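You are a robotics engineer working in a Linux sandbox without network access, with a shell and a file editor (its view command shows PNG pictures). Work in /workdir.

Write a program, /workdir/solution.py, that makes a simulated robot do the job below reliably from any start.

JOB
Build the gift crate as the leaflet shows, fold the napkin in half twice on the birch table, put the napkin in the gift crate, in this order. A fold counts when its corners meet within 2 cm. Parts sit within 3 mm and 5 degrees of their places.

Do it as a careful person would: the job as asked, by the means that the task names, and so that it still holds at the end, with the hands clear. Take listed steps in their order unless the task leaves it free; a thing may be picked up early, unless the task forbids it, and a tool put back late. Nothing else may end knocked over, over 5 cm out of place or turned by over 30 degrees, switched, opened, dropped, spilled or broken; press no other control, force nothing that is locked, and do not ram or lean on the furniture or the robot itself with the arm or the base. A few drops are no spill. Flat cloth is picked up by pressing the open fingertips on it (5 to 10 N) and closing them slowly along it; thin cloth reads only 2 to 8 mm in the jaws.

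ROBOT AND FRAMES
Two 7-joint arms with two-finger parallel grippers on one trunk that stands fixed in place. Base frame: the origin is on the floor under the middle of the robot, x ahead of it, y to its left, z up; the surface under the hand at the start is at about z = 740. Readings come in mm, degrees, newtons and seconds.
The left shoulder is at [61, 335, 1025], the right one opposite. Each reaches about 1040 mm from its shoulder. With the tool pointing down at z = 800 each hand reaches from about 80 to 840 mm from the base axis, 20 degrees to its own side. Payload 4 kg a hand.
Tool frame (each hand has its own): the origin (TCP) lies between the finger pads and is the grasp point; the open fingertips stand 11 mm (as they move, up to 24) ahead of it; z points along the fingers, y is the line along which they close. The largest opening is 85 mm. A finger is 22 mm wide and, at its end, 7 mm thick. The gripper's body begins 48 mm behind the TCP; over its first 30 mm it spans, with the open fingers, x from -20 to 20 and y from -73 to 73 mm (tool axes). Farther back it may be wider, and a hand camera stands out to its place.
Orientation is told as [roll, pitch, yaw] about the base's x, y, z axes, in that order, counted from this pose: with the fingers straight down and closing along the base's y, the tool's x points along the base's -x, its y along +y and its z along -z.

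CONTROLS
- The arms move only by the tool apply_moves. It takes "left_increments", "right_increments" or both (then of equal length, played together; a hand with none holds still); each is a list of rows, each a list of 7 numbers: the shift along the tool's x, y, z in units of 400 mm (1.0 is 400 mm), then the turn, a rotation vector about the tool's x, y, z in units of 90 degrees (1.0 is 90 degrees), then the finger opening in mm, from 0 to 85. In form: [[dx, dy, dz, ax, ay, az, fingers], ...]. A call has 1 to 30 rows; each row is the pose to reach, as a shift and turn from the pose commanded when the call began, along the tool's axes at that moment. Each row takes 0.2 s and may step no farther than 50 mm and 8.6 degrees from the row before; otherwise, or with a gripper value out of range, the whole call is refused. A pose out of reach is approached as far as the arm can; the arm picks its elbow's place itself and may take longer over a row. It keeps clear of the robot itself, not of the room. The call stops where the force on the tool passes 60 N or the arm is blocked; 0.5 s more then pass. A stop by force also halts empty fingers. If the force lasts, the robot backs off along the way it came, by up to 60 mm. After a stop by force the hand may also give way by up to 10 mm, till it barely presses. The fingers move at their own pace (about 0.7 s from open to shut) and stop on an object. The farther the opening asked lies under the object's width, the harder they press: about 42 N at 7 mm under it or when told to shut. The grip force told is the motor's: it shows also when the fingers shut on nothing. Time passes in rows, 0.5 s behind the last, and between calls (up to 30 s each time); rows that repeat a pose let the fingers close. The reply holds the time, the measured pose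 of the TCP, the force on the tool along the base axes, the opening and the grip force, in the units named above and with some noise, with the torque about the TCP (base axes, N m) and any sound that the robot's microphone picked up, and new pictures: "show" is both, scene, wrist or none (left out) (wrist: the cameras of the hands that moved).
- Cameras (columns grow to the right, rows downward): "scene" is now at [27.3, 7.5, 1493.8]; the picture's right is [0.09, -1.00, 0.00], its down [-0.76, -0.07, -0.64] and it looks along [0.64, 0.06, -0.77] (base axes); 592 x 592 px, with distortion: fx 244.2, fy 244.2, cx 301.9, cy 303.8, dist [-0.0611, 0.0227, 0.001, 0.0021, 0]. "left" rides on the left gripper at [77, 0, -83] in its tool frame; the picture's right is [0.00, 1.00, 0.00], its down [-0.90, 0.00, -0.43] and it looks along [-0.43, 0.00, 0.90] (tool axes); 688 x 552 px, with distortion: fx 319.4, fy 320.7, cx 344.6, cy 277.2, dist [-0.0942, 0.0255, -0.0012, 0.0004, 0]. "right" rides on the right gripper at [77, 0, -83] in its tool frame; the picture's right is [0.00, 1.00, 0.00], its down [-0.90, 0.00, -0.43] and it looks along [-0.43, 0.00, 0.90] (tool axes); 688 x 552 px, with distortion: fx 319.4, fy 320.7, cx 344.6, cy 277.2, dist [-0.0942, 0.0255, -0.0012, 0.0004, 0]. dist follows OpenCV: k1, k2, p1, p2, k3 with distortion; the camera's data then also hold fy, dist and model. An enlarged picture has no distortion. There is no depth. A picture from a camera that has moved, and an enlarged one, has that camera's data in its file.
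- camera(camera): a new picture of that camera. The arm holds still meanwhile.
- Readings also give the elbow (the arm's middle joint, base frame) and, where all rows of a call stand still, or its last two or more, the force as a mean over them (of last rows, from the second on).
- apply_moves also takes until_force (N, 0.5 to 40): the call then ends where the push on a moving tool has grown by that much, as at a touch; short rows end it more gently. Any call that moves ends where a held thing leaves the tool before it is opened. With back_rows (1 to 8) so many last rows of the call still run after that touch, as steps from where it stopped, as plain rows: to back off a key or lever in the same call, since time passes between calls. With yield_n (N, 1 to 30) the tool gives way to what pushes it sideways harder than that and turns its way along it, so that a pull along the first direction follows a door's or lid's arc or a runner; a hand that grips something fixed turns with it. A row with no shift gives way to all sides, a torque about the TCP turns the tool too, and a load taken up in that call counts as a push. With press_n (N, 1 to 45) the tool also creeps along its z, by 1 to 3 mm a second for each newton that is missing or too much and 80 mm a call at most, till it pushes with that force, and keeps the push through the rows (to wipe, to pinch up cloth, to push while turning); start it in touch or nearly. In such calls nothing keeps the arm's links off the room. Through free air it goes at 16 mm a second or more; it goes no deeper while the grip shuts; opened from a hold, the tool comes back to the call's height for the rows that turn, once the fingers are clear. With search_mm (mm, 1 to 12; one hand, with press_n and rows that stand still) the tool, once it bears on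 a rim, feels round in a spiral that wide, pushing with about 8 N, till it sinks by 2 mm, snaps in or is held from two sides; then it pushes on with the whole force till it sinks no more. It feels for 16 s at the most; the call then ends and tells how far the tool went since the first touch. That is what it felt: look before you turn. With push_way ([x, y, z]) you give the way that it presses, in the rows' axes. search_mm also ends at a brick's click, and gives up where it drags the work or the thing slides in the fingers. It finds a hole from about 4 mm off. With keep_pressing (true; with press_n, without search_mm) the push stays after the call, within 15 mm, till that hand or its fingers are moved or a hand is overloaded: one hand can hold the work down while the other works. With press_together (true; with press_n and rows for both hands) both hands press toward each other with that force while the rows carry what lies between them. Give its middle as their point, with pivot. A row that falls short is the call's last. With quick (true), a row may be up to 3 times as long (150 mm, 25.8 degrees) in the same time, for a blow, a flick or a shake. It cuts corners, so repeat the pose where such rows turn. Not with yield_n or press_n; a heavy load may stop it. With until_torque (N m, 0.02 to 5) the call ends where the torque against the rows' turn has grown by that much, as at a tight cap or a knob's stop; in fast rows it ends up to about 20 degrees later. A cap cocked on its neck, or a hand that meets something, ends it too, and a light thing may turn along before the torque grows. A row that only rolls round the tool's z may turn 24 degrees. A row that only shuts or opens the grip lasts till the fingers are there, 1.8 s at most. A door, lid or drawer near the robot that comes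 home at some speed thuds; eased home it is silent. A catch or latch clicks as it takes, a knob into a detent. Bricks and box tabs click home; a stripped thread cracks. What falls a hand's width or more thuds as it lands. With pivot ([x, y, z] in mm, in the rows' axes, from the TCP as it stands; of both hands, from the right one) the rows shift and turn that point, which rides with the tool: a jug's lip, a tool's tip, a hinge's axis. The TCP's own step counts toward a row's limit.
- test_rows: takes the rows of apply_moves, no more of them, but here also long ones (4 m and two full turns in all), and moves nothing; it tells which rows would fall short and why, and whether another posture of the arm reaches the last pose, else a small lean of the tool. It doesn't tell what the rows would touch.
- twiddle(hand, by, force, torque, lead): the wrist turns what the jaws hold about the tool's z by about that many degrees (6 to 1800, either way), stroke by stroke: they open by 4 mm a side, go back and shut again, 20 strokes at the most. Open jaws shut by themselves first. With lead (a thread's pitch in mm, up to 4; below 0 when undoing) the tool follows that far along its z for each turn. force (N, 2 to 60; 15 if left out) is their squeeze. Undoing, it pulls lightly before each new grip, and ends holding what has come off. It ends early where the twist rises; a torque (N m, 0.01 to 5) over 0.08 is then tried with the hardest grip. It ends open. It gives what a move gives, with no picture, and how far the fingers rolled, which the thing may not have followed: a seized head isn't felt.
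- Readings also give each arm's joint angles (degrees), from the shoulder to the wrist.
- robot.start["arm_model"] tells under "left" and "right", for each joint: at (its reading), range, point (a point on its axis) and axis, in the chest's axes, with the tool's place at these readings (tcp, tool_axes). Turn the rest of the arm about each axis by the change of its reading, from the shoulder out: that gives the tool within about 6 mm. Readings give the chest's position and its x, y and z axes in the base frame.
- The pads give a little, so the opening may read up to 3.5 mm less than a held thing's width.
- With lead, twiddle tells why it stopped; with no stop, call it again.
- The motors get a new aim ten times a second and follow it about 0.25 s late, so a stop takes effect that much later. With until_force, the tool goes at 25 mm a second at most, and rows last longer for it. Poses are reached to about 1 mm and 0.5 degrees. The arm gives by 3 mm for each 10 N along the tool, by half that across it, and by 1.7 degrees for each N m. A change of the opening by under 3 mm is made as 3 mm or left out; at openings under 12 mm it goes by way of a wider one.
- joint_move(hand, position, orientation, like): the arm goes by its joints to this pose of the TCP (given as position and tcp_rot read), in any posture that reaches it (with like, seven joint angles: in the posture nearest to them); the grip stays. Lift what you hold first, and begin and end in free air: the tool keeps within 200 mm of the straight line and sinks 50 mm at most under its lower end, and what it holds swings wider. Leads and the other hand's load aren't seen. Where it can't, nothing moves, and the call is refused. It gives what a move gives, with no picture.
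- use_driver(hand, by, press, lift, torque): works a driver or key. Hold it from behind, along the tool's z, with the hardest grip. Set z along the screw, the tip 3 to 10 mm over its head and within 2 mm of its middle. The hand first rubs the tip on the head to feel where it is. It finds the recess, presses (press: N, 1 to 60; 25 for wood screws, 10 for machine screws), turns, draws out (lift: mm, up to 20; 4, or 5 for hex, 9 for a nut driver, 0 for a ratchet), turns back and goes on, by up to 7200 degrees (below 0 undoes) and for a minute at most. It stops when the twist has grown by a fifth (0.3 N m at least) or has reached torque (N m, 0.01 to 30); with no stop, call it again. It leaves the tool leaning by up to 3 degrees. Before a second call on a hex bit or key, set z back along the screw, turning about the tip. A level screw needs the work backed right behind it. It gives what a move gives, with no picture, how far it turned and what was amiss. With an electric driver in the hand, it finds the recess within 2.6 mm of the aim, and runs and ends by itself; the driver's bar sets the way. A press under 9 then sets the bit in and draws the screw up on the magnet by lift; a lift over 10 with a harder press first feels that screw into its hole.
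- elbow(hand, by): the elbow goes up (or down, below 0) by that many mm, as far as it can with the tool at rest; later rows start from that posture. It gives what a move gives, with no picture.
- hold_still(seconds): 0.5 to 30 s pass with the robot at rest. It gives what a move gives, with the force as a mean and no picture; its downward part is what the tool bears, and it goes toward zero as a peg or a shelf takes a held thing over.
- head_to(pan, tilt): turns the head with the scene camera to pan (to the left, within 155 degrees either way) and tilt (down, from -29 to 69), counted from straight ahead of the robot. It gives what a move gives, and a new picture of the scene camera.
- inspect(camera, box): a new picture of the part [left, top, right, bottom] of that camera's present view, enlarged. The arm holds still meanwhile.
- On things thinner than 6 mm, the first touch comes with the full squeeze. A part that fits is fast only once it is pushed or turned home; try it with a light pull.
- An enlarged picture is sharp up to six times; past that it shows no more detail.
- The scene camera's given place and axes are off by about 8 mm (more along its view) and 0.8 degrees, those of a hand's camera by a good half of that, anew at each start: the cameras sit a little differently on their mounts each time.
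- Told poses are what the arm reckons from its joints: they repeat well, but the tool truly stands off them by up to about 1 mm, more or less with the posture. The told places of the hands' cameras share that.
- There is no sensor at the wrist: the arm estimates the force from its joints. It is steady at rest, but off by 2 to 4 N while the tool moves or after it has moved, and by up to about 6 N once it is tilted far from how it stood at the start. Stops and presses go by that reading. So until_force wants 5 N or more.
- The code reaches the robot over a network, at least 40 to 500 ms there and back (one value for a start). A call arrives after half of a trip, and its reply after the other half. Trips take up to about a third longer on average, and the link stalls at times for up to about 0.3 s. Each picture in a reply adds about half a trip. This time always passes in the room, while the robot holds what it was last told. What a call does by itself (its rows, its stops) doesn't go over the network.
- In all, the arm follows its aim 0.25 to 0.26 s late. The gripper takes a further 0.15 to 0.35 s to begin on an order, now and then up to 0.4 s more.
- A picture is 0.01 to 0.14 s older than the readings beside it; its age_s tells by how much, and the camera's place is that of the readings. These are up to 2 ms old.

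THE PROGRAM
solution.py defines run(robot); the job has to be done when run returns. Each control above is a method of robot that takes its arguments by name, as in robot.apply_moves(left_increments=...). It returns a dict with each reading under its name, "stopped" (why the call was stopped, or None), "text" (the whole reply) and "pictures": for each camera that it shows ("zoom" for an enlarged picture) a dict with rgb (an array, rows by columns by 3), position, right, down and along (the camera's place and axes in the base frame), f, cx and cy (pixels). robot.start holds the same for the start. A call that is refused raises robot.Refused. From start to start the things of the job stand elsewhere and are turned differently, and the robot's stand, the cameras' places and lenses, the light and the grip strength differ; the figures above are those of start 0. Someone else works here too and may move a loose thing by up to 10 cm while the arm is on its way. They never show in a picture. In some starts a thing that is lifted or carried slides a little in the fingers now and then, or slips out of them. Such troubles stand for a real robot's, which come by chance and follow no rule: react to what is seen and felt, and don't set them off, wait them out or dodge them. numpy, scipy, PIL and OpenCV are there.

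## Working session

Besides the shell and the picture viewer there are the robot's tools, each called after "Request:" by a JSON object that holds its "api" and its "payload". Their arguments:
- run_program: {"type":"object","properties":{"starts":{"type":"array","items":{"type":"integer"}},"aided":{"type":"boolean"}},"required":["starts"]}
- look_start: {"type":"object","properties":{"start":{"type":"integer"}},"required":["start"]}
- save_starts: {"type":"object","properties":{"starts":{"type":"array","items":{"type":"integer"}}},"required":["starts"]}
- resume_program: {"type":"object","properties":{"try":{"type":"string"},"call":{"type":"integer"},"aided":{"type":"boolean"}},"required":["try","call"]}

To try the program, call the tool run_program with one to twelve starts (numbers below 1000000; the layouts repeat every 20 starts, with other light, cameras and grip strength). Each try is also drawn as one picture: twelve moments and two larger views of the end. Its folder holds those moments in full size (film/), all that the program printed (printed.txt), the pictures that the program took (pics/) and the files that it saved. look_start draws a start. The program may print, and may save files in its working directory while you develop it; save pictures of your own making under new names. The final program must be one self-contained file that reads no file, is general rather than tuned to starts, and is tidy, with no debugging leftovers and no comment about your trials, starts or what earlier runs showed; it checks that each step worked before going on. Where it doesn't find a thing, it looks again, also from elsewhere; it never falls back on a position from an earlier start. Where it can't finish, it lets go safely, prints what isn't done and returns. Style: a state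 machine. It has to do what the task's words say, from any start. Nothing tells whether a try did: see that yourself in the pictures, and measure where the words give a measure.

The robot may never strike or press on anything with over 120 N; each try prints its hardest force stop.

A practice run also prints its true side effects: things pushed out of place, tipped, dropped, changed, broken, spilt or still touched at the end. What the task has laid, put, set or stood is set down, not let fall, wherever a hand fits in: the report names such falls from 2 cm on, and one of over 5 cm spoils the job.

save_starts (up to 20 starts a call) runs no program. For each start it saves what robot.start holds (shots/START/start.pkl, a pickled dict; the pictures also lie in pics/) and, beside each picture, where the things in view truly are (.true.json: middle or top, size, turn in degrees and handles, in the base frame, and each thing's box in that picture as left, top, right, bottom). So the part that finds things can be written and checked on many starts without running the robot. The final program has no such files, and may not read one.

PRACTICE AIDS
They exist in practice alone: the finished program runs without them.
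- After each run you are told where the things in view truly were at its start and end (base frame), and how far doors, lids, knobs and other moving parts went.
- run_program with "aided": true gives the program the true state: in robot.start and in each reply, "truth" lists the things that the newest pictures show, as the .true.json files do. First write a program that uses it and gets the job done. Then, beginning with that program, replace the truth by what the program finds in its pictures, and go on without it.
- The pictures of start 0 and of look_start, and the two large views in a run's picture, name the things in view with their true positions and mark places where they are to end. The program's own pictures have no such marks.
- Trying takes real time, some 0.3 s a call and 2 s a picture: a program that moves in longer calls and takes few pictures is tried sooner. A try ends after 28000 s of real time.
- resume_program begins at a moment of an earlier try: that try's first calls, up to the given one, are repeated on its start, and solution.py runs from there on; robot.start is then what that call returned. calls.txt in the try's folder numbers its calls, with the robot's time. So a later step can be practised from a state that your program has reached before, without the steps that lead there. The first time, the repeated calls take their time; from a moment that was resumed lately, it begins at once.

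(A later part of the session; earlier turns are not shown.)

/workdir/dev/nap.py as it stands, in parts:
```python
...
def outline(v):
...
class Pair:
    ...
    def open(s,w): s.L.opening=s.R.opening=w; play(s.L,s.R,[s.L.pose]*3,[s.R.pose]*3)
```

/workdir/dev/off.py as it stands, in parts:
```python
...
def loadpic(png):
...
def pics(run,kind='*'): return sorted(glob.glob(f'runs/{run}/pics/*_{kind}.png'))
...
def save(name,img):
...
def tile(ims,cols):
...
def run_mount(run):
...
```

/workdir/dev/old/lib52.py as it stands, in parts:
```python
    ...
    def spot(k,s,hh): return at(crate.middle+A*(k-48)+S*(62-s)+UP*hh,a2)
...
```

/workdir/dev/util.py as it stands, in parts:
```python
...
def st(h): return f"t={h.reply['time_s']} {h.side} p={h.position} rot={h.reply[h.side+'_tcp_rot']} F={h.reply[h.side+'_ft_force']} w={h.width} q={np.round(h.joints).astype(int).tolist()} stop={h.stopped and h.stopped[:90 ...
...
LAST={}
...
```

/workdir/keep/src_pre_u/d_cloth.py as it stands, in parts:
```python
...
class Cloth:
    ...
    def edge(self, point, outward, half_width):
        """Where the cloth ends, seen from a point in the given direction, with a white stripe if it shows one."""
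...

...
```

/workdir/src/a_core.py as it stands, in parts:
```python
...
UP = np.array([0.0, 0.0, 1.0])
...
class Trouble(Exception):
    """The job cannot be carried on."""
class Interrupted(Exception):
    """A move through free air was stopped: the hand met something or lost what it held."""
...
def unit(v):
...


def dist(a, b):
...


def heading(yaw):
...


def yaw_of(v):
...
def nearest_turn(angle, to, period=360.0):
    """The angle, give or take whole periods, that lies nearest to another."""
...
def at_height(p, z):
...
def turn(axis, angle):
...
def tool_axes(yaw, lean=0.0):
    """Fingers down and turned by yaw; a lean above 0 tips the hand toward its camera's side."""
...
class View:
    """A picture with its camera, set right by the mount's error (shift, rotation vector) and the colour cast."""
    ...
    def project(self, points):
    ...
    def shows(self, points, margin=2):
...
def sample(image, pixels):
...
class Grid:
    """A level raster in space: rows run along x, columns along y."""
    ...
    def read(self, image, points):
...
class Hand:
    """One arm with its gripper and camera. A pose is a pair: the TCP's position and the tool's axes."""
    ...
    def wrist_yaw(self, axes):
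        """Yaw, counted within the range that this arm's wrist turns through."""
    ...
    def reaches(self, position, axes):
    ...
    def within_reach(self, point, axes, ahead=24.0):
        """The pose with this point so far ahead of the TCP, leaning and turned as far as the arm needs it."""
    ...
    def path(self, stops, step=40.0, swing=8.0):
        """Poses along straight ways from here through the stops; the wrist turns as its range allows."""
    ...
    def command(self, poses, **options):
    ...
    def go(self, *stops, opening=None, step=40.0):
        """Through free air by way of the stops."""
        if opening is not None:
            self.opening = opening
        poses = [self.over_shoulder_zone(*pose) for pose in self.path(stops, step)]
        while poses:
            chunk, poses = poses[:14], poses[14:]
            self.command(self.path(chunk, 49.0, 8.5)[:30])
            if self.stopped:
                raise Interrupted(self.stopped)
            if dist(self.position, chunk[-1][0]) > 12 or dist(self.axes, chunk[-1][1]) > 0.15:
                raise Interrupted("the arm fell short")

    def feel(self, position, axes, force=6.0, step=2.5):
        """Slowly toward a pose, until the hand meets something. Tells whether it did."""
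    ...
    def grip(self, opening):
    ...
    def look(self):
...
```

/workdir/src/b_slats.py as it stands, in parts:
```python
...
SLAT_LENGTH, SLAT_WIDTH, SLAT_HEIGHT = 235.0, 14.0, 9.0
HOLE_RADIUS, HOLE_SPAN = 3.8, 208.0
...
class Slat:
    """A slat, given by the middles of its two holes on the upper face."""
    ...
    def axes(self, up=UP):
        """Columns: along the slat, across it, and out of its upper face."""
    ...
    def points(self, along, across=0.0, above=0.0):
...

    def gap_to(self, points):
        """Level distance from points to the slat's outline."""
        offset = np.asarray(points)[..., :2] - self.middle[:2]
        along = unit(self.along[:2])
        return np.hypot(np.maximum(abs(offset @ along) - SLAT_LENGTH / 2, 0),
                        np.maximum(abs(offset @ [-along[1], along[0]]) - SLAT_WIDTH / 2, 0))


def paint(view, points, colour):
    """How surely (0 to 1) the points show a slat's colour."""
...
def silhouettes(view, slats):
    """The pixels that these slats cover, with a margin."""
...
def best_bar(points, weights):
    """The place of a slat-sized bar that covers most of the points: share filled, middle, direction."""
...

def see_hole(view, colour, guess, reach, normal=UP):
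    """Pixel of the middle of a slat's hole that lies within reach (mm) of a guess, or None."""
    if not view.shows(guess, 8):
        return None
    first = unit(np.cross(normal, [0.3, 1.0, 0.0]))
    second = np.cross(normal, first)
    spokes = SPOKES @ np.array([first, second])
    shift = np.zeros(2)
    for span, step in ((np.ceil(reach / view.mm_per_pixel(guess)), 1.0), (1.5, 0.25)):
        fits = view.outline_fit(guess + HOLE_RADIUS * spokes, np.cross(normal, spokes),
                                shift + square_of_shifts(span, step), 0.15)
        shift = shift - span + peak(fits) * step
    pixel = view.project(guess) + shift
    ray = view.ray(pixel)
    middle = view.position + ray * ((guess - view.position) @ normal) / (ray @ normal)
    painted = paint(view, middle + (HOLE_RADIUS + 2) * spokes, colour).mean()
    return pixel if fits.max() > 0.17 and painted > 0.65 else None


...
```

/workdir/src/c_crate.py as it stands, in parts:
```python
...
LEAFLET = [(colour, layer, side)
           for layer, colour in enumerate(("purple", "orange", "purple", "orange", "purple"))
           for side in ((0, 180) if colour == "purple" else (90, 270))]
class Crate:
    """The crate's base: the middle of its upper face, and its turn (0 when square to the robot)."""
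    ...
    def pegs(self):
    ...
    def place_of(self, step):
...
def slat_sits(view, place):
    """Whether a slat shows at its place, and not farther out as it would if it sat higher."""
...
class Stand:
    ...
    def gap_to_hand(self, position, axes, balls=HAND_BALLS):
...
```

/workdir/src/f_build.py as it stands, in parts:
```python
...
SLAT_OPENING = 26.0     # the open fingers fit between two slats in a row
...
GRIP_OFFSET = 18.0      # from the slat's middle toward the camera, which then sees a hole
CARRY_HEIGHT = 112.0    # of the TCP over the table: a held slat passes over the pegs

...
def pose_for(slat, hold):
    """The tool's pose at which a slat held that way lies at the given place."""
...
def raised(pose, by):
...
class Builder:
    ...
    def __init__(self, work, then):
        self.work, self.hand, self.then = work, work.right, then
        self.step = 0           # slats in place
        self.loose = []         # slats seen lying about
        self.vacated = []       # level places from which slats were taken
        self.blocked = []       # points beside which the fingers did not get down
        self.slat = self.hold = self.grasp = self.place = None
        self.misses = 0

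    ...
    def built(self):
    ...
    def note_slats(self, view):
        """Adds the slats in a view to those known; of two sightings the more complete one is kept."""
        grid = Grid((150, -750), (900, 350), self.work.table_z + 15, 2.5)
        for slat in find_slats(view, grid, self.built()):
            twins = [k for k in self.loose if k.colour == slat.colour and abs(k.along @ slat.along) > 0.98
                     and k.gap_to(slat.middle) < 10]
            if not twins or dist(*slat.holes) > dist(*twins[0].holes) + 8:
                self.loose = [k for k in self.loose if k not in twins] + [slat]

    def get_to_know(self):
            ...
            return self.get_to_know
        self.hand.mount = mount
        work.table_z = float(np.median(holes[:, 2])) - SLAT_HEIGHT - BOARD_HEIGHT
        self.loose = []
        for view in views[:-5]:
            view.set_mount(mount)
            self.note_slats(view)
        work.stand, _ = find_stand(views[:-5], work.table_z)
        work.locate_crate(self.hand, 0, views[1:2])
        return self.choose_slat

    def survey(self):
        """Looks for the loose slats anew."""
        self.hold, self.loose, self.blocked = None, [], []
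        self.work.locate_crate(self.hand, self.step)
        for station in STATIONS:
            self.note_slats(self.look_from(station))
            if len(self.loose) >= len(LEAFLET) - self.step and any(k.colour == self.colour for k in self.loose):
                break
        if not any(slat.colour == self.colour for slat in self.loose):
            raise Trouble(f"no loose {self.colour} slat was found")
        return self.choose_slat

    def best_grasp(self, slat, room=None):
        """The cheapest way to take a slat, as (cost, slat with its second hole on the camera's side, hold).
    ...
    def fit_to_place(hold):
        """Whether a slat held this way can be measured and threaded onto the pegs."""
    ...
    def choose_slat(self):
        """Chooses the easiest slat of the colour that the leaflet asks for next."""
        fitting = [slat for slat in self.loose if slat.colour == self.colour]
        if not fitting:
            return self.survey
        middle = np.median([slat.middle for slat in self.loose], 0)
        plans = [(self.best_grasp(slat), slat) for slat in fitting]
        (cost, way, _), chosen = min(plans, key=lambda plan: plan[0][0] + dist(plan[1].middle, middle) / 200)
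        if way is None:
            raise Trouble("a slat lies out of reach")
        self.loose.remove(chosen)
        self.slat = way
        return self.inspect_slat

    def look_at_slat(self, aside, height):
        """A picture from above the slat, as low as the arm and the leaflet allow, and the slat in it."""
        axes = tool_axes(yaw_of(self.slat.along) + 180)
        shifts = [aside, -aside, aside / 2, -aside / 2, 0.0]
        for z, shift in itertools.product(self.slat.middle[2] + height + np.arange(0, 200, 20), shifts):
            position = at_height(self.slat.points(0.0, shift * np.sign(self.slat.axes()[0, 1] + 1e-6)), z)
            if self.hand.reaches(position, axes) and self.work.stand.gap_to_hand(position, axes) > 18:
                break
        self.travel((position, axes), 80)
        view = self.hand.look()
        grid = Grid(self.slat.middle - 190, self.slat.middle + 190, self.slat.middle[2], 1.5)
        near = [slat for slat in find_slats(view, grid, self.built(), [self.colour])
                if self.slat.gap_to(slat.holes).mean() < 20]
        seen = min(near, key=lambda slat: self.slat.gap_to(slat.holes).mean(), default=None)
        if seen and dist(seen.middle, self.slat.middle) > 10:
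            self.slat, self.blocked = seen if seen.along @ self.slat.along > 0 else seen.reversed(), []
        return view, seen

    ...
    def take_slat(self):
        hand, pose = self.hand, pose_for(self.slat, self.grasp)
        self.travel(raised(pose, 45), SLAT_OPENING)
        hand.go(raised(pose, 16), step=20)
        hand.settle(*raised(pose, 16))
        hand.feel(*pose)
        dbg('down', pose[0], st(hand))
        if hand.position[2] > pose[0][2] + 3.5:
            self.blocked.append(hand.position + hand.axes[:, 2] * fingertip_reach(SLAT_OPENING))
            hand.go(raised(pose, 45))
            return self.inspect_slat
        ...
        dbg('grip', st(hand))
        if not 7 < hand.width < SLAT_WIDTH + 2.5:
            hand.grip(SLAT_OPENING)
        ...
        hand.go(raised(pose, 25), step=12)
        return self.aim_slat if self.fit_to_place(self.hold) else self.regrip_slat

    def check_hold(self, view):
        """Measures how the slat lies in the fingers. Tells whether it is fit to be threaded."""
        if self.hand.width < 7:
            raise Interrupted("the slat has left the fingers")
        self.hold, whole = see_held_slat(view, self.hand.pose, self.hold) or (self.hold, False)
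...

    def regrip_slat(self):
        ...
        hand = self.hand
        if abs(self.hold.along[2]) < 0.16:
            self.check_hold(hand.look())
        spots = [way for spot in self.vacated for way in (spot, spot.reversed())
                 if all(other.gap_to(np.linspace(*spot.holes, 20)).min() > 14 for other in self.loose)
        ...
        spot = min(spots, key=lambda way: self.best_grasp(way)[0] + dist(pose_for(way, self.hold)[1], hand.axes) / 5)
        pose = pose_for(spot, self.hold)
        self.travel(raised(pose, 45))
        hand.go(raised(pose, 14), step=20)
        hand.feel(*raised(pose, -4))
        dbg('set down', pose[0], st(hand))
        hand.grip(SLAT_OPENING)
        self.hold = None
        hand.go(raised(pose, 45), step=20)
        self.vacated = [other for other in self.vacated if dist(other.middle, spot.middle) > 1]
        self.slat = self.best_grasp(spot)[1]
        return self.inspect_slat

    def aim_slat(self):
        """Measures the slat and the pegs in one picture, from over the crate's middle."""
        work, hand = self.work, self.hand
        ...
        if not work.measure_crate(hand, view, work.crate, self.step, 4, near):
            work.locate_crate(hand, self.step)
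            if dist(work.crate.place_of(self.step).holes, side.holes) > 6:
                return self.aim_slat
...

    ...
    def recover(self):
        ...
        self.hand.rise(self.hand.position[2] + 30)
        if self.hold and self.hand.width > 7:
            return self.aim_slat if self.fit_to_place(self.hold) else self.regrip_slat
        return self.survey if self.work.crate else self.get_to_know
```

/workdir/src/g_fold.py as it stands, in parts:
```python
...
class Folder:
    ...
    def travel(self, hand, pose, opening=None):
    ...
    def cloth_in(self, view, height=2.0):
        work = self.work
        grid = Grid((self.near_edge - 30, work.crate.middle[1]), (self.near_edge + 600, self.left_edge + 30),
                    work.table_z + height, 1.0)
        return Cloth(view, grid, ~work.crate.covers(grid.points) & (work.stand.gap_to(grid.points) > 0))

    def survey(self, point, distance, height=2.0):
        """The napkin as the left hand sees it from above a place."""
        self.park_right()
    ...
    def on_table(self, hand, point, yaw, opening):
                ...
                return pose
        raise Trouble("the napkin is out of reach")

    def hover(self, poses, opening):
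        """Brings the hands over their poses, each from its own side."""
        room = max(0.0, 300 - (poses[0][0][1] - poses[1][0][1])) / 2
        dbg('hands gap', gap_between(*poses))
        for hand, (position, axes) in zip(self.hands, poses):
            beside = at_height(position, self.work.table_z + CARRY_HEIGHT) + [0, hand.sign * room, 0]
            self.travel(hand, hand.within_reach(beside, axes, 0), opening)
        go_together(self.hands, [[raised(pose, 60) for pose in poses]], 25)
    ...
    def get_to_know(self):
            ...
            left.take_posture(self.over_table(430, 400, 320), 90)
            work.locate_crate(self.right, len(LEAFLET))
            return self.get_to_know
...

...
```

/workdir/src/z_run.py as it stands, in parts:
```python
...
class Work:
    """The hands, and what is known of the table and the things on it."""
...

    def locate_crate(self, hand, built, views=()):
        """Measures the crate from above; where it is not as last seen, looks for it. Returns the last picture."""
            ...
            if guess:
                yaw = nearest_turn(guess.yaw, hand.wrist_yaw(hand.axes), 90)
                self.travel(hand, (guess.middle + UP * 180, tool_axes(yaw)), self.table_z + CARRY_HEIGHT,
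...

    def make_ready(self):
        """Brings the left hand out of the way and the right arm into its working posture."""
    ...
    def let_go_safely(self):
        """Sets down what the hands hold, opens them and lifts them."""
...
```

```bash
cd /workdir && for s in 234 241; do echo "=== $s"; cut -c1-210 runs/122_start$s/log.txt | grep -n -B8 -A22 -m1 INTERRUPTED; done
```

```text
=== 234
28-slat purple [ 524.68 -576.02  756.84  524.73 -368.01  756.77] cost 0.09992744383502697 hold [-18.    0.   16.9] [1. 0. 0.]
29-- take_slat
30-down [ 524.71 -454.01  773.7 ] t=115.0 right p=[ 525.4 -453.8  773.6] rot=[-0.1, -0.1, -89.9] F=[-0.6, 0.0, 1.6] w=26.4 q=[-25, 45, -16, 98, 18, 40, 90] stop=None
31-grip t=117.1 right p=[ 525.2 -453.9  773.8] rot=[0.5, -0.2, -89.9] F=[0.5, -0.1, 1.2] w=13.9 q=[-25, 44, -16, 99, 18, 39, 89] stop=None
32-- aim_slat
33-held [-17.11  -1.15  16.92] [100.    -0.11   0.  ] True
34-crate [ 500.53 -185.68  750.9 ] 9.37 [0.51 0.62]
35-- thread_slat
36:INTERRUPTED stopped in row 5 (right hand): the held thing left the tool; the commanded pose is now the measured one t=123.8 right p=[ 415.3 -181.9  853.9] rot=[0.3, 0.1, -80.5] F=[-1.8, 0.0, 1.2] w=0.0 q=[5, 28
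37-- recover
38-- survey
39-crate [ 500.73 -185.48  750.9 ] 9.45 [0.5  0.55 0.54 0.39]
40-- choose_slat
41-- inspect_slat
42-slat purple [ 453.5  -572.    756.64  453.87 -364.02  758.07] cost 0.09949946300663343 hold [-18.    0.   16.9] [1. 0. 0.]
43-- take_slat
44-down [ 453.72 -450.13  774.38] t=153.8 right p=[ 453.3 -450.2  775.1] rot=[0.0, 0.4, -90.3] F=[-0.7, 0.4, -0.1] w=26.4 q=[-28, 39, -15, 112, 18, 31, 90] stop=None
45-grip t=155.8 right p=[ 453.4 -450.2  775.3] rot=[0.0, 0.4, -89.8] F=[-1.0, 0.2, -0.3] w=13.9 q=[-28, 39, -15, 112, 18, 31, 91] stop=None
46-- aim_slat
47-held [-17.29  -1.37  19.27] [100.    -0.32   0.  ] True
48-crate [ 500.63 -185.68  750.9 ] 9.45 [0.51 0.61]
49-- thread_slat
50-hover [-0.11 -0.13 -0.07] [ 0.02 -0.1   0.07]
51-thread [-0.21  0.47 37.63] 49.0 t=167.3 right p=[ 396.4 -185.   816.8] rot=[0.3, -0.1, -81.0] F=[-2.2, 0.6, 1.0] w=13.9 q=[8, 30, -20, 120, 19, 33, 57] stop=None
52-held [-17.71  -1.    19.56] [100.    -0.26   0.  ] True
53-in hole 0.5923899412155151
54-- seat_slat
55-seat [ 0.6  -0.2  -1.15] t=171.2 right p=[ 397.  -185.2  778.3] rot=[0.4, 0.2, -80.9] F=[-0.8, -0.6, 2.3] w=13.9 q=[11, 35, -17, 121, 22, 26, 54] stop=None
56-- check_slat
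57-crate [ 501.13 -185.48  750.9 ] 9.37 [0.51 0.43 0.41 0.44]
58-== 2 of 10 slats are in place 177.2
=== 241
28-slat purple [ 424.56 -426.53  757.33  425.55 -218.52  756.99] cost 0.09864092770887936 hold [-18.    0.   16.9] [1. 0. 0.]
29-- take_slat
30-down [ 425.14 -304.5   774.03] t=113.7 right p=[ 425.2 -304.5  773.6] rot=[0.0, 0.1, -90.1] F=[0.1, -0.1, 0.8] w=26.2 q=[-3, 35, -9, 121, 13, 24, 74] stop=None
31-grip t=115.7 right p=[ 425.4 -304.4  773.8] rot=[0.1, 0.1, -90.1] F=[0.2, -0.4, 0.8] w=14.1 q=[-3, 35, -9, 121, 13, 24, 74] stop=None
32-- aim_slat
33-held [-17.38  -1.    18.62] [100.     0.27   0.  ] True
34-crate [399.03 -21.47 751.1 ] 16.34 [0.53 0.58]
35-- thread_slat
36:INTERRUPTED stopped in row 1 (right hand): the held thing left the tool; the commanded pose is now the measured one t=124.7 right p=[296.1 -33.9 833.6] rot=[0.1, -0.1, -73.4] F=[0.7, -0.6, 1.1] w=0.0 q=[38, 29,
37-- recover
38-- survey
39-crate [399.43 -21.37 751.1 ] 16.34 [0.4  0.39 0.28 0.23]
40-- choose_slat
41-- inspect_slat
42-slat purple [ 353.6  -422.15  756.97  354.48 -214.14  756.52] cost 0.09878892577145763 hold [-18.    0.   16.9] [1. 0. 0.]
43-- take_slat
44-down [ 354.12 -300.11  773.6 ] t=154.7 right p=[ 353.3 -299.7  773.7] rot=[0.0, -0.1, -90.4] F=[0.3, -1.1, 1.1] w=25.8 q=[2, 31, -6, 134, 12, 15, 72] stop=None
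45-grip t=156.9 right p=[ 353.4 -299.8  773.7] rot=[0.1, -0.1, -89.9] F=[0.5, -1.0, 1.0] w=14.1 q=[1, 31, -6, 134, 12, 15, 72] stop=None
46-- aim_slat
47-held [-18.61  -1.31  18.23] [100.    0.7   0. ] True
48-crate [399.03 -21.47 751.1 ] 16.34 [0.53 0.52]
49-- thread_slat
50-hover [-0.32 -0.66  0.07] [-0.5   0.27  0.05]
51-thread [-0.02 -0.46 38.27] 49.0 t=172.0 right p=[295.1 -33.  816.6] rot=[-0.2, -0.1, -73.3] F=[0.6, -0.4, 0.5] w=14.1 q=[40, 31, -15, 117, 14, 34, 42] stop=None
52-held [-17.83  -1.17  17.76] [100.     0.38   0.  ] True
53-in hole 0.6181174516677856
54-- seat_slat
55-seat [0.1  0.1  8.84] t=176.0 right p=[295.2 -32.9 786.7] rot=[-0.1, -0.5, -73.3] F=[-0.5, 0.1, 1.8] w=14.1 q=[42, 35, -13, 118, 16, 29, 40] stop=stopped in row 11 (right hand): the force on the tool changed by
56-seat [0.1  0.2  8.74] t=177.6 right p=[295.2 -32.8 786.6] rot=[-0.1, -0.4, -73.3] F=[0.7, 0.8, 1.3] w=14.1 q=[42, 35, -13, 118, 16, 29, 40] stop=stopped in row 3 (right hand): the force on the tool changed by a
57-seat [0.   0.1  8.74] t=179.1 right p=[295.1 -32.9 786.6] rot=[-0.1, -0.4, -73.3] F=[0.5, 0.8, 1.3] w=14.1 q=[42, 35, -13, 118, 16, 29, 40] stop=stopped in row 3 (right hand): the force on the tool changed by a
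58-- check_slat
```

```bash
cd /workdir && for s in 232 240; do echo "=== $s"; cut -c1-230 runs/122_start$s/log.txt | grep -n -B8 -A3 -m1 INTERRUPTED; done; ls runs/122_start234 runs/122_start234/film; cat dev/off.py; python3 -c "
import json
for t in json.load(open('shots/12/pics/000_scene.true.json')): print(t)" 2>&1 | cut -c1-330
```

```text
=== 232
134-in hole 0.6344136595726013
135-- seat_slat
136-seat [0.1  0.7  0.02] t=282.2 right p=[487.8 -97.1 803.1] rot=[0.1, 0.2, -177.0] F=[-1.3, -0.8, 2.6] w=13.9 q=[49, 44, 33, 98, -31, 48, 1] stop=None
137-- check_slat
138-crate [ 475.35 -201.57  750.24] 2.95 [0.34 0.21 0.4  0.62]
139-== 7 of 10 slats are in place 286.9
140-- choose_slat
141-- inspect_slat
142:INTERRUPTED the arm fell short t=292.5 right p=[ 731.6 -472.6  977.9] rot=[0.1, 0.0, -74.8] F=[-0.5, -0.2, -2.2] w=80.1 q=[-12, 68, 11, 3, -11, 110, 118] stop=None
143-- recover
144-INTERRUPTED the arm fell short t=293.7 right p=[ 730.5 -472.5  984.4] rot=[0.2, -0.1, -74.7] F=[0.5, 0.0, -2.3] w=80.1 q=[-12, 67, 12, 2, -11, 110, 118] stop=None
145-- recover
=== 240
134-in hole 0.6452434062957764
135-- seat_slat
136-seat [-0.8   0.3   0.39] t=268.1 right p=[492.   44.8 804.1] rot=[-0.1, -0.1, 168.4] F=[-0.6, 0.1, 2.6] w=14.1 q=[62, 54, 42, 78, -38, 62, -26] stop=None
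137-- check_slat
138-crate [454.34 -52.99 750.92] -11.67 [0.38 0.2  0.27 0.6 ]
139-== 7 of 10 slats are in place 272.1
140-- choose_slat
141-- inspect_slat
142:INTERRUPTED the arm fell short t=279.4 right p=[ 747.  -382.2  976.4] rot=[0.3, -0.3, -71.0] F=[-0.2, 0.6, -1.8] w=80.4 q=[-4, 68, 17, 2, -17, 109, 114] stop=None
143-- recover
144-INTERRUPTED the arm fell short t=280.6 right p=[ 746.  -382.6  981.9] rot=[0.4, -0.3, -71.0] F=[0.5, 1.2, -1.9] w=80.1 q=[-4, 68, 17, 2, -17, 110, 114] stop=None
145-- recover
runs/122_start234:
calls.txt
film
film.png
log.txt
pics
printed.txt
solution.py

runs/122_start234/film:
00_0s.png
01_36s.png
02_69s.png
03_96s.png
04_122s.png
05_157s.png
06_198s.png
07_249s.png
08_309s.png
09_385s.png
10_480s.png
11_564s.png
import json,glob,os,pickle,sys,time
import numpy as np
from PIL import Image
def loadpic(png):
    d=json.load(open(png[:-4]+'.json')); d['rgb']=np.array(Image.open(png).convert('RGB')); return d
def pics(run,kind='*'): return sorted(glob.glob(f'runs/{run}/pics/*_{kind}.png'))
def truth(s): return json.load(open(f'shots/{s%20}/pics/000_scene.true.json'))['things']
for f in sorted(glob.glob('src/*.py')): exec(compile(open(f).read(),f,'exec'))
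np.set_printoptions(precision=2,suppress=True,linewidth=200)
def save(name,img):
    img=np.asarray(img)
    if img.dtype!=np.uint8: img=np.clip(img,0,255).astype(np.uint8)
    Image.fromarray(img).save(name)
def tile(ims,cols):
    h=max(i.shape[0] for i in ims); w=max(i.shape[1] for i in ims); rows=(len(ims)+cols-1)//cols
    W=np.zeros((rows*h,cols*w,3),np.uint8)
    for k,i in enumerate(ims):
        if i.ndim==2: i=np.dstack([i]*3)
        W[(k//cols)*h:(k//cols)*h+i.shape[0],(k%cols)*w:(k%cols)*w+i.shape[1]]=np.clip(i,0,255)
    return W
import re
def run_mount(run):
    for l in open(f'runs/{run}/log.txt'):
        if l.startswith('mount'): return np.array(re.findall(r'-?\d+\.?\d*',l[l.index('['):l.index(']')]),float)
def run_start(run): return int(run.split('start')[1])
def runs_of(*n): return [os.path.basename(d) for k in n for d in sorted(glob.glob(f'runs/{k:03d}_start*'))]
def tslat(t):
    c=np.array(t['centre'])+UP*4.8; return Slat(t['name'].split()[0],[c+heading(t['yaw'])*104*e for e in (-1,1)])
def tcrate(s):
    c=[t for t in truth(s) if t['name']=='gift crate' and 'centre' in t][0]; return Crate(at_height(c['centre'],751),c['yaw']+90)
def tstand(s):
    l=[t for t in truth(s) if t['name']=='crate leaflet'][0]; a=l['yaw']+90
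    return Stand(at_height(np.array(l['centre'])-heading(a)*93-heading(a+90)*210,740),a)
def tool_of(v):
    told=np.column_stack([v.picture[k] for k in ("right","down","along")])
    a=np.radians(25.5); C=np.array([[0,1,0],[-np.cos(a),0,-np.sin(a)],[-np.sin(a),0,np.cos(a)]]).T
    axes=told@C.T; return np.array(v.picture['position'])-axes@[77,0,-83],axes
def held_pics(run):
    m=run_mount(run); P=pics(run,'right'); cast=colour_cast(View(loadpic(P[2]),m),tstand(run_start(run))); out=[]
    for p in P:
        z=json.load(open(p[:-4]+'.json'))['position'][2]
        if 885<z<945:
            v=View(loadpic(p),m,cast); pos,ax=tool_of(v); v.name=p
            for c in ('purple','orange'):
                if paint(v,pos+np.array([[x,y,17] for x in (30,50,70) for y in (-5,5)])@ax.T,c).mean()>0.8: out.append((v,(pos,ax),c))
    return out
def logvec(run,key):
    for l in open(f'runs/{run}/log.txt'):
        if l.startswith(key): return np.array(re.findall(r'-?\d+\.?\d*',l[l.index('['):l.index(']')]),float)
def lviews(run,kind='left'): 
    out=[]
    for p in pics(run,kind):
        v=View(loadpic(p),logvec(run,'mount L'),logvec(run,'cast')); v.name=p; out.append(v)
    return out
def up(img): return img[::-1,::-1]
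time_s
things
```

```bash
cd /workdir && python3 - <<'F'
import json
for t in json.load(open('shots/12/pics/000_scene.true.json'))['things']: print({k:v for k,v in t.items() if k not in('box',)})
F
cut -c1-200 runs/113_start220/log.txt | grep -A32 -m1 INTERRUPTED; grep -n "camera" runs/122_start234/calls.txt | sed -n 10,22p; ls runs/122_start234/pics | sed -n 10,24p
```

```text
{'name': 'gift crate', 'centre': [473.0, -202.0, 770.0], 'size': [236.0, 236.0, 60.0], 'yaw': -87.0, 'tilt': 0, 'foot_top_z': [740.0, 800.0]}
{'name': 'purple slat', 'centre': [287.0, -407.0, 752.0], 'size': [235.0, 14.0, 9.0], 'yaw': -96.0, 'tilt': 0, 'foot_top_z': [748.0, 757.0]}
{'name': 'purple slat', 'centre': [334.0, -470.0, 752.0], 'size': [235.0, 14.0, 9.0], 'yaw': -90.0, 'tilt': 0, 'foot_top_z': [748.0, 757.0]}
{'name': 'orange slat', 'centre': [762.0, -470.0, 744.0], 'size': [235.0, 14.0, 9.0], 'yaw': 105.0, 'tilt': 0, 'foot_top_z': [740.0, 749.0]}
{'name': 'orange slat', 'centre': [547.0, -470.0, 752.0], 'size': [235.0, 14.0, 9.0], 'yaw': -90.0, 'tilt': 0, 'foot_top_z': [748.0, 757.0]}
{'name': 'purple slat', 'centre': [369.0, -472.0, 752.0], 'size': [235.0, 14.0, 9.0], 'yaw': -90.0, 'tilt': 0, 'foot_top_z': [748.0, 757.0]}
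{'name': 'purple slat', 'centre': [405.0, -468.0, 752.0], 'size': [235.0, 14.0, 9.0], 'yaw': -90.0, 'tilt': 0, 'foot_top_z': [748.0, 757.0]}
{'name': 'orange slat', 'centre': [582.0, -472.0, 752.0], 'size': [235.0, 14.0, 9.0], 'yaw': -90.0, 'tilt': 0, 'foot_top_z': [748.0, 757.0]}
{'name': 'orange slat', 'centre': [618.0, -468.0, 752.0], 'size': [235.0, 14.0, 9.0], 'yaw': -90.0, 'tilt': 0, 'foot_top_z': [748.0, 757.0]}
{'name': 'purple slat', 'centre': [440.0, -470.0, 752.0], 'size': [235.0, 14.0, 9.0], 'yaw': -90.0, 'tilt': 0, 'foot_top_z': [748.0, 757.0]}
{'name': 'purple slat', 'centre': [476.0, -472.0, 752.0], 'size': [235.0, 14.0, 9.0], 'yaw': -90.0, 'tilt': 0, 'foot_top_z': [748.0, 757.0]}
{'name': 'napkin', 'centre': [661.0, 291.0, 759.0], 'corners': [[573.0, 373.0, 745.0], [594.0, 192.0, 756.0], [748.0, 205.0, 745.0], [732.0, 386.0, 745.0]], 'top_z': 795.0, 'own_corners': [[573.0, 373.0, 745.0], [594.0, 192.0, 756.0], [748.0, 205.0, 745.0], [732.0, 386.0, 745.0]], 'lies_open': 0.3}
{'name': 'birch table', 'top': [548.0, -50.0, 740.0], 'size': [1170.0, 580.0], 'yaw': -90.0}
{'name': 'gift crate', 'top': [473.0, -202.0, 751.0], 'size': [192.0, 192.0], 'yaw': -87.0}
{'name': 'slat board', 'centre': [458.0, -470.0, 744.0], 'size': [256.0, 344.0, 8.0], 'yaw': -90.0, 'tilt': 0, 'foot_top_z': [740.0, 748.0]}
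{'name': 'crate leaflet', 'centre': [723.0, -96.0, 873.0], 'size': [420.0, 193.0, 265.0], 'yaw': -92.0, 'tilt': 0, 'foot_top_z': [740.0, 1005.0]}
INTERRUPTED stopped in row 1 (right hand): the held thing left the tool; the commanded pose is now the measured one t=314.6 right p=[492.6  45.1 834.5] rot=[-0.1, -2.6, 168.7] F=[1.2, 1.7, -0.4] w=0.0
- recover
- survey
crate [454.87 -54.13 750.89] -11.4 [0.28 0.23 0.16 0.49]
crate zoom [454.87 -54.13 750.89] -11.4 [0.25 0.39 0.44 0.5 ]
- choose_slat
- inspect_slat
INTERRUPTED the arm fell short t=348.2 right p=[ 746.6 -383.2  977.4] rot=[0.3, -0.2, -71.0] F=[-0.5, -0.4, 0.0] w=80.5 q=[-4, 68, 23, 2, -23, 110, 114] stop=None
- recover
INTERRUPTED the arm fell short t=349.5 right p=[ 744.9 -383.8  983.2] rot=[0.4, -0.2, -71.0] F=[0.3, 2.4, -2.6] w=80.5 q=[-4, 67, 23, 2, -23, 110, 114] stop=None
- recover
INTERRUPTED the arm fell short t=350.9 right p=[ 743.8 -383.6  988.6] rot=[0.5, -0.3, -71.0] F=[0.6, 1.0, -1.9] w=80.5 q=[-4, 67, 23, 1, -23, 111, 114] stop=None
- recover
INTERRUPTED the arm fell short t=352.2 right p=[ 742.3 -383.6  995.1] rot=[0.8, -0.4, -71.0] F=[0.9, 0.1, -0.7] w=80.5 q=[-4, 66, 24, 2, -24, 111, 114] stop=None
- recover
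INTERRUPTED the arm fell short t=353.5 right p=[ 741.4 -383.6  999.5] rot=[0.9, -0.5, -71.0] F=[-0.2, 0.7, -0.6] w=80.5 q=[-4, 66, 24, 1, -24, 112, 114] stop=None
- recover
INTERRUPTED the arm fell short t=354.7 right p=[ 741.1 -383.6 1003.5] rot=[1.2, -0.6, -71.0] F=[-0.4, 0.6, -0.5] w=80.5 q=[-4, 66, 24, 1, -24, 112, 114] stop=None
- recover
INTERRUPTED the arm fell short t=356.0 right p=[ 739.9 -383.5 1008.5] rot=[1.3, -0.6, -71.0] F=[-0.2, 1.4, -1.1] w=80.5 q=[-4, 66, 24, 1, -24, 112, 114] stop=None
- recover
INTERRUPTED the arm fell short t=357.3 right p=[ 738.8 -383.6 1012.6] rot=[1.4, -0.7, -71.0] F=[-0.5, 1.2, -0.6] w=80.5 q=[-4, 65, 24, 1, -24, 112, 114] stop=None
TROUBLE recover keeps failing
25:25 67.5 s camera
27:27 69.7 s camera
34:34 83.2 s camera
41:41 92.6 s camera
46:46 102.2 s camera
48:48 106.2 s camera
50:50 109.3 s camera
57:57 121.9 s camera
61:61 127.8 s camera
63:63 131.2 s camera
65:65 135.2 s camera
67:67 140.2 s camera
69:69 142.9 s camera
011_right.png
013_right.json
013_right.png
016_right.json
016_right.png
018_right.json
018_right.png
021_right.json
021_right.png
025_right.json
025_right.png
027_right.json
027_right.png
030_right.json
030_right.png
```

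```bash
cd /workdir && cp -r src keep/src_122 && python3 - <<'F'
import re
def sub(path, old, new):
    s=open(path).read(); assert s.count(old)==1,(path,old,s.count(old)); open(path,'w').write(s.replace(old,new))
A,B,Fb,Z='src/a_core.py','src/b_slats.py','src/f_build.py','src/z_run.py'
sub(A,'''        raise Trouble("the napkin is out of reach")

    def over_shoulder_zone(self, position, axes):
        """The pose, raised if the arm cannot fold so far."""
        wrist = position - 309.5 * axes[:, 2] - self.shoulder
        if np.linalg.norm(wrist) < 255:
            position = position + UP * (np.sqrt(255 ** 2 - wrist[0] ** 2 - wrist[1] ** 2) - wrist[2])
        return position, axes
''','''        raise Trouble("a place is out of reach")

    def passable(self, position, axes):
        """The pose, raised if the arm cannot fold so far, and drawn in if it cannot stretch so far."""
        wrist = position - 309.5 * axes[:, 2] - self.shoulder
        out = np.linalg.norm(wrist[:2])
        if np.linalg.norm(wrist) < 255:
            position = position + UP * (np.sqrt(255 ** 2 - out ** 2) - wrist[2])
        elif np.linalg.norm(wrist) > 722:
            position = position - unit(at_height(wrist, 0)) * (out - np.sqrt(722 ** 2 - wrist[2] ** 2))
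        return position, axes
''')
sub(A,"self.over_shoulder_zone(*pose)","self.passable(*pose)")
sub(B,'''def see_hole(view''','''def find_stray_slat(views, grid, colour, known):
    """A slat that is none of the known ones and lies at any height over the grid, from several sides; or None."""
    masks = [silhouettes(view, [slat for slat in known if slat.colour == colour]) for view in views]

    def evidence(view, mask, points):
        pixels, painted = view.project(points), paint(view, points, colour)
        beside_fingers = view.shows(points) & (pixels[..., 1] < 0.6 * view.height)
        return (painted * (2 - sample(mask, pixels)) - 1) * beside_fingers

    heights = np.arange(3.0, 75.0, 3.0)
    votes = np.array([sum(evidence(view, mask, grid.points + UP * height) for view, mask in zip(views, masks))
                      for height in heights])
    solid = votes.max(0) > 1.5
    if solid.sum() < 50:
        return None
    tops = grid.points[solid] + UP * (np.average(np.broadcast_to(heights[:, None], votes[:, solid].shape), 0,
                                                 np.exp(3 * votes[:, solid])) + SLAT_HEIGHT / 2)[:, None]
    fill, middle, along = best_bar(tops[:, :2], np.full(len(tops), grid.step ** 2))
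    dbg('stray fill', fill)
    if fill < 0.35:
        return None
    ends = np.array([[-1], [1]]) * HOLE_SPAN / 2
    tops = tops[Slat(colour, np.pad(middle + ends * along, ((0, 0), (0, 1)))).gap_to(tops) < 1]
    slope, level = np.polyfit((tops[:, :2] - middle) @ along, tops[:, 2], 1)
    rough = Slat(colour, at_height(middle, level) + ends * unit([*along, slope]))

    def changed(by):
        return Slat(colour, rough.points(ends[:, 0] + by[0], by[1] + by[2] * np.sign(ends[:, 0]),
                                         by[3] + by[4] * np.sign(ends[:, 0])))

    def misfit(by):
        slat, shares, total = changed(by), np.linspace(-0.5, 0.5, 9), 0.0
        for view, mask in zip(views, masks):
            away = np.sign((slat.middle - view.position) @ slat.axes()[:, 1])
            section = slat.points(np.linspace(-0.5, 0.5, 48)[:, None] * SLAT_LENGTH, shares * SLAT_WIDTH * away,
                                  (shares - 0.5) * SLAT_HEIGHT)
            total -= evidence(view, mask, section).mean()
        return total / len(views)

    fit = optimize.minimize(misfit, np.zeros(5), method="Nelder-Mead",
                            options={"initial_simplex": np.vstack([np.zeros(5), np.diag([15, 2, 2, 5, 5])])})
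    dbg('stray fit', fit.x, fit.fun)
    return changed(fit.x) if fit.fun < -0.2 else None


def see_hole(view''')

sub(Fb,'''        self.loose = []         # slats seen lying about
''','''        self.loose = []         # slats seen lying about
        self.strays = []        # those of them that have come to lie where none was before
''')
sub(Fb,'''        self.hold, self.loose, self.blocked = None, [], []
        self.work.locate_crate(self.hand, self.step)
''','''        before, self.loose, self.blocked = self.loose, [], []
''')
sub(Fb,'''            raise Trouble(f"no loose {self.colour} slat was found")
        return self.choose_slat
''','''            raise Trouble(f"no loose {self.colour} slat was found")
        self.strays = [slat for slat in self.loose if not any(slat.matches(other) for other in before)]
        return self.choose_slat
''')
sub(Fb,'''            twins = [k for k in self.loose if k.colour == slat.colour and abs(k.along @ slat.along) > 0.98
                     and k.gap_to(slat.middle) < 10]
''','''            twins = [other for other in self.loose if slat.matches(other)]
''')
sub(B,'''    def gap_to(self, points):
        """Level distance from points to the slat's outline."""''','''    def matches(self, other):
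        return self.colour == other.colour and abs(self.along @ other.along) > 0.98 and other.gap_to(self.middle) < 10

    def gap_to(self, points):
        """Level distance from points to the slat's outline."""''')
sub(Fb,'''        """Chooses the easiest slat of the colour that the leaflet asks for next."""
        fitting = [slat for slat in self.loose if slat.colour == self.colour]
''','''        """Chooses the easiest slat of the colour that the leaflet asks for next. Strays go first: they lie on top."""
        fitting = [slat for slat in self.loose if slat.colour == self.colour]
        fitting = [slat for slat in fitting if slat in self.strays] or fitting
''')
sub(Fb,'''        shifts = [aside, -aside, aside / 2, -aside / 2, 0.0]
        for z, shift in itertools.product(self.slat.middle[2] + height + np.arange(0, 200, 20), shifts):
            position = at_height(self.slat.points(0.0, shift * np.sign(self.slat.axes()[0, 1] + 1e-6)), z)
            if self.hand.reaches(position, axes) and self.work.stand.gap_to_hand(position, axes) > 18:
                break
        self.travel((position, axes), 80)
''','''        shifts = np.array([1, -1, 0.5, -0.5, 0]) * aside * np.sign(self.slat.axes()[0, 1] + 1e-6)
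        for distance, shift in itertools.product(height + np.arange(0, 200, 20), shifts):
            pose = self.hand.within_reach(self.slat.points(0.0, shift), axes, distance)
            if self.work.stand.gap_to_hand(*pose) > 18:
                break
        self.travel(pose, 80)
''')
sub(Fb,'''            return self.survey
        view = sightings[1][0]
        grid = Grid(slat.middle - 150, slat.middle + 150, slat.middle[2], 1.0)
        taken = np.maximum(paint(view, grid.points, "purple"), paint(view, grid.points, "orange")) > 0.5
        taken = ndimage.binary_opening(taken & (slat.gap_to(grid.points) > 2.5), iterations=2)
        taken[0, 0] = True
        room''','''            return self.search_round_slat if any(rough for _, rough in sightings) else self.survey
        return self.plan_grasp(slat, [sightings[1][0]])

    def search_round(self, point):
        """Looks at a place from four sides, for a slat that lies askew or on its edge."""
        views = []
        for yaw, roll in ((-90, -25), (-90, 25), (-180, 25), (-180, -25)):
            for share in (1, 0.5, 0, -0.5):
                pose = self.hand.within_reach(point, turn(heading(yaw), roll * share) @ tool_axes(yaw), 220)
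                if self.work.stand.gap_to_hand(*pose) > 25:
                    break
            self.travel(pose, 85)
            views.append(self.hand.look())
        grid = Grid(point - 210, point + 210, self.work.table_z, 2.5)
        slat = find_stray_slat(views, grid, self.colour, self.built() + self.loose)
        dbg('stray', slat and slat.holes.ravel(), ts(self.work.robot, slat))
        return self.plan_grasp(slat, views) if slat else self.survey

    def search_round_slat(self):
        return self.search_round(self.slat.middle)

    def search_crate(self):
        return self.search_round(self.work.crate.middle + UP * 20)

    def plan_grasp(self, slat, views):
        """Chooses where to grip a slat, by the room that the pictures show beside it."""
        grid = Grid(slat.middle - 150, slat.middle + 150, slat.middle[2], 1.0)
        taken = np.min([np.maximum(paint(view, grid.points, "purple"), paint(view, grid.points, "orange"))
                        for view in views], 0) > 0.5
        taken = ndimage.binary_opening(taken & (slat.gap_to(grid.points) > 2.5), iterations=2)
        taken |= np.linalg.norm((grid.points[:, :, None] - self.work.crate.pegs())[..., :2], axis=-1).min(-1) < 8
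        taken[0, 0] = True
        room''')
sub(Fb,'''        return self.aim_slat if self.fit_to_place(self.hold) else self.regrip_slat

    def check_hold''','''        return self.carry_on()

    @property
    def on_edge(self):
        """Whether the held slat is gripped by its faces, as when it lay on its edge."""
        return self.hand.width < (SLAT_WIDTH + SLAT_HEIGHT) / 2

    def carry_on(self):
        return self.aim_slat if self.fit_to_place(self.hold) and not self.on_edge else self.regrip_slat

    def check_hold''')
sub(Fb,"        if self.hand.width < 7:\n","        if self.hand.width < LEAST_GRIP:\n")
sub(Fb,"if not 7 < hand.width <","if not LEAST_GRIP < hand.width <")
sub(Fb,"CARRY_HEIGHT = 112.0 ","LEAST_GRIP = 5.0        # the jaws read at least this much with a slat between them\nCARRY_HEIGHT = 112.0 ")
sub(Fb,'''        if abs(self.hold.along[2]) < 0.16:
            self.check_hold(hand.look())
''','''        if abs(self.hold.along[2]) < 0.16 and not self.on_edge:
            self.check_hold(hand.look())
''')
sub(Fb,'''        pose = pose_for(spot, self.hold)
        self.travel(raised(pose, 45))
        hand.go(raised(pose, 14), step=20)
        hand.feel(*raised(pose, -4))
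        dbg('set down', pose[0], st(hand))
        hand.grip(SLAT_OPENING)
        self.hold = None
        hand.go(raised(pose, 45), step=20)
''','''        pose = pose_for(spot, self.hold)
        if self.on_edge:
            rolled = [(spot.middle + UP * 12 + roll @ (pose[0] - spot.middle), roll @ pose[1])
                      for roll in (turn(spot.along, 45), turn(spot.along, -45))]
            pose = max(rolled, key=lambda way: hand.reaches(*way) * min(60, self.work.stand.gap_to_hand(*way))
                       + hand.reaches(*raised(way, 90)))
        self.travel(raised(pose, 45))
        hand.go(raised(pose, 16), step=20)
        hand.feel(*raised(pose, -4))
        dbg('set down', pose[0], st(hand))
        hand.grip(SLAT_OPENING)
        self.hold = None
        hand.go((hand.position - hand.axes[:, 2] * 45, hand.axes), step=20)
''')
sub(Fb,'''        work = self.work
        view = work.locate_crate(self.hand, self.step + 1)
        if not slat_sits(view, work.crate.place_of(self.step)):
            dbg('does not sit')
            return self.survey
''','''        work = self.work
        yaw = nearest_turn(yaw_of(work.crate.place_of(self.step).along), -135, 180)
        view = work.locate_crate(self.hand, self.step + 1, yaw)
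        if not slat_sits(view, work.crate.place_of(self.step)):
            dbg('does not sit')
            return self.search_crate
''')
sub(Fb,'''        if self.hold and self.hand.width > 7:
            return self.aim_slat if self.fit_to_place(self.hold) else self.regrip_slat
        return self.survey if self.work.crate else self.get_to_know
''','''        if self.hold and self.hand.width > LEAST_GRIP:
            return self.carry_on()
        self.hold = None
        return self.check_slat if self.work.crate else self.get_to_know
''')
sub(Fb,"work.locate_crate(self.hand, 0, views[1:2])","work.locate_crate(self.hand, 0, -90, views[1:2])")
sub(Fb,"            work.locate_crate(hand, self.step)\n","            work.locate_crate(hand, self.step, hand.wrist_yaw(hand.axes))\n")
sub(Z,"def locate_crate(self, hand, built, views=()):","def locate_crate(self, hand, built, about_yaw, views=()):")
sub(Z,"yaw = nearest_turn(guess.yaw, hand.wrist_yaw(hand.axes), 90)","yaw = nearest_turn(guess.yaw, about_yaw, 90)")
sub('src/g_fold.py',"work.locate_crate(self.right, len(LEAFLET))","work.locate_crate(self.right, len(LEAFLET), -90)")
F
cat >> dev/util.py <<'F'
def ts(robot,slat):
    if 'truth' not in robot.start or slat is None: return ''
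    T=[t for t in LAST['r'].get('truth',[]) if t['name']==slat.colour+' slat']
    if not T: return 'unseen'
    t=min(T,key=lambda t:dist(t['centre'],slat.middle)); e=(slat.middle-UP*4.5-t['centre'])@slat.axes()
    return f"ERR {e.round(1)} dyaw {nearest_turn(yaw_of(slat.along)-t['yaw'],0,180):.1f} tilt {np.degrees(slat.along[2]):.0f}/{t['tilt']} z{t['foot_top_z']}"
F
cat > dev/e61.py <<'F'
import random
_go=Hand.go; DROP={}
def go(self,*stops,opening=None,step=40.0):
    b=DROP.get('b')
    if b and b.hold and self.side=='right' and DROP.get('armed') and b.state in DROP['where']:
        poses=[self.passable(*p) for p in self.path(stops,step)]
        if len(poses)>=3:
            k=random.randint(max(1,int(len(poses)*DROP['from'])),len(poses)-1); DROP['armed']=False
            if k>3: _go(self,*poses[:k-3],step=49)
            rows=self.path(poses[max(0,k-3):k+1],49.0,8.5)[:30]
            self.opening=24; self.command(rows); self.grip(0)
            dbg('INJECT',b.step,b.state,self.position.round()); DROP['n']+=1
            raise Interrupted('dropped')
    _go(self,*stops,opening=opening,step=step)
Hand.go=go
def run(robot):
    work=Work(robot); random.seed(str(robot.start['left_position']))
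    state=work.make_ready(); b=state.__self__; b.then=None; DROP.update(b=b,n=0); last=-1
    try:
        while state:
            work.visits[state.__name__]+=1
            if work.visits[state.__name__]>8: raise Trouble(f"{state.__name__} keeps failing")
            if b.step!=last:
                last=b.step; DROP['armed']=random.random()<P_DROP
                DROP['where'],DROP['from']=random.choice([(('aim_slat',),0.15),(('aim_slat',),0.6),(('thread_slat',),0.1),(('thread_slat',),0.6)])
            b.state=state.__name__
            try:
                dbg('-',state.__name__); state=state()
            except (Interrupted,robot.Refused) as why:
                dbg('INTERRUPTED',why,st(work.right)); state=b.recover
        dbg('DONE',DROP['n'])
    except Trouble as trouble:
        dbg('TROUBLE',trouble); work.let_go_safely(); print(trouble)
P_DROP=0.5
F
bash dev/mk e61 && cat > /tmp/t.py <<'F'
exec(open('dev/off.py').read()); exec(open('dev/util.py').read())
def dbg(*a): print(*a)
# smoke test of the stray finder on the survey pictures of a run with a slat on the base
r='122_start234'; m=run_mount(r); P=pics(r,'right'); print([p[-13:-10] for p in P][:30])
cast=np.array([float(x) for x in re.findall(r'\[([^\]]*)\]',[l for l in open(f'runs/{r}/log.txt') if l.startswith('mount [')][0])[-1].split()])
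V=[View(loadpic(p),m,cast) for p in P if 60<=int(p[-13:-10])<=66]
c=Crate([500.7,-185.5,750.9],9.45); t=time.time()
s=find_stray_slat(V,Grid(c.middle-210,c.middle+210,740,2.5),'purple',[c.place_of(0)]); print(s and s.holes,time.time()-t,len(V))
save('v/a.png',tile([v.rgb for v in V],3))
F
rm -f v/a.png; python3 /tmp/t.py
```

```text
['000', '008', '011', '013', '016', '018', '021', '025', '027', '030', '032', '035', '044', '052', '059', '061', '064', '073', '077', '080', '082', '085', '087', '100', '106', '112', '114', '116', '129', '132']
stray fill 0.6041033434650456
stray fit [-1.03  0.17  0.25 -0.37  3.04] 0.2373427115840676
None 0.49834513664245605 2
```

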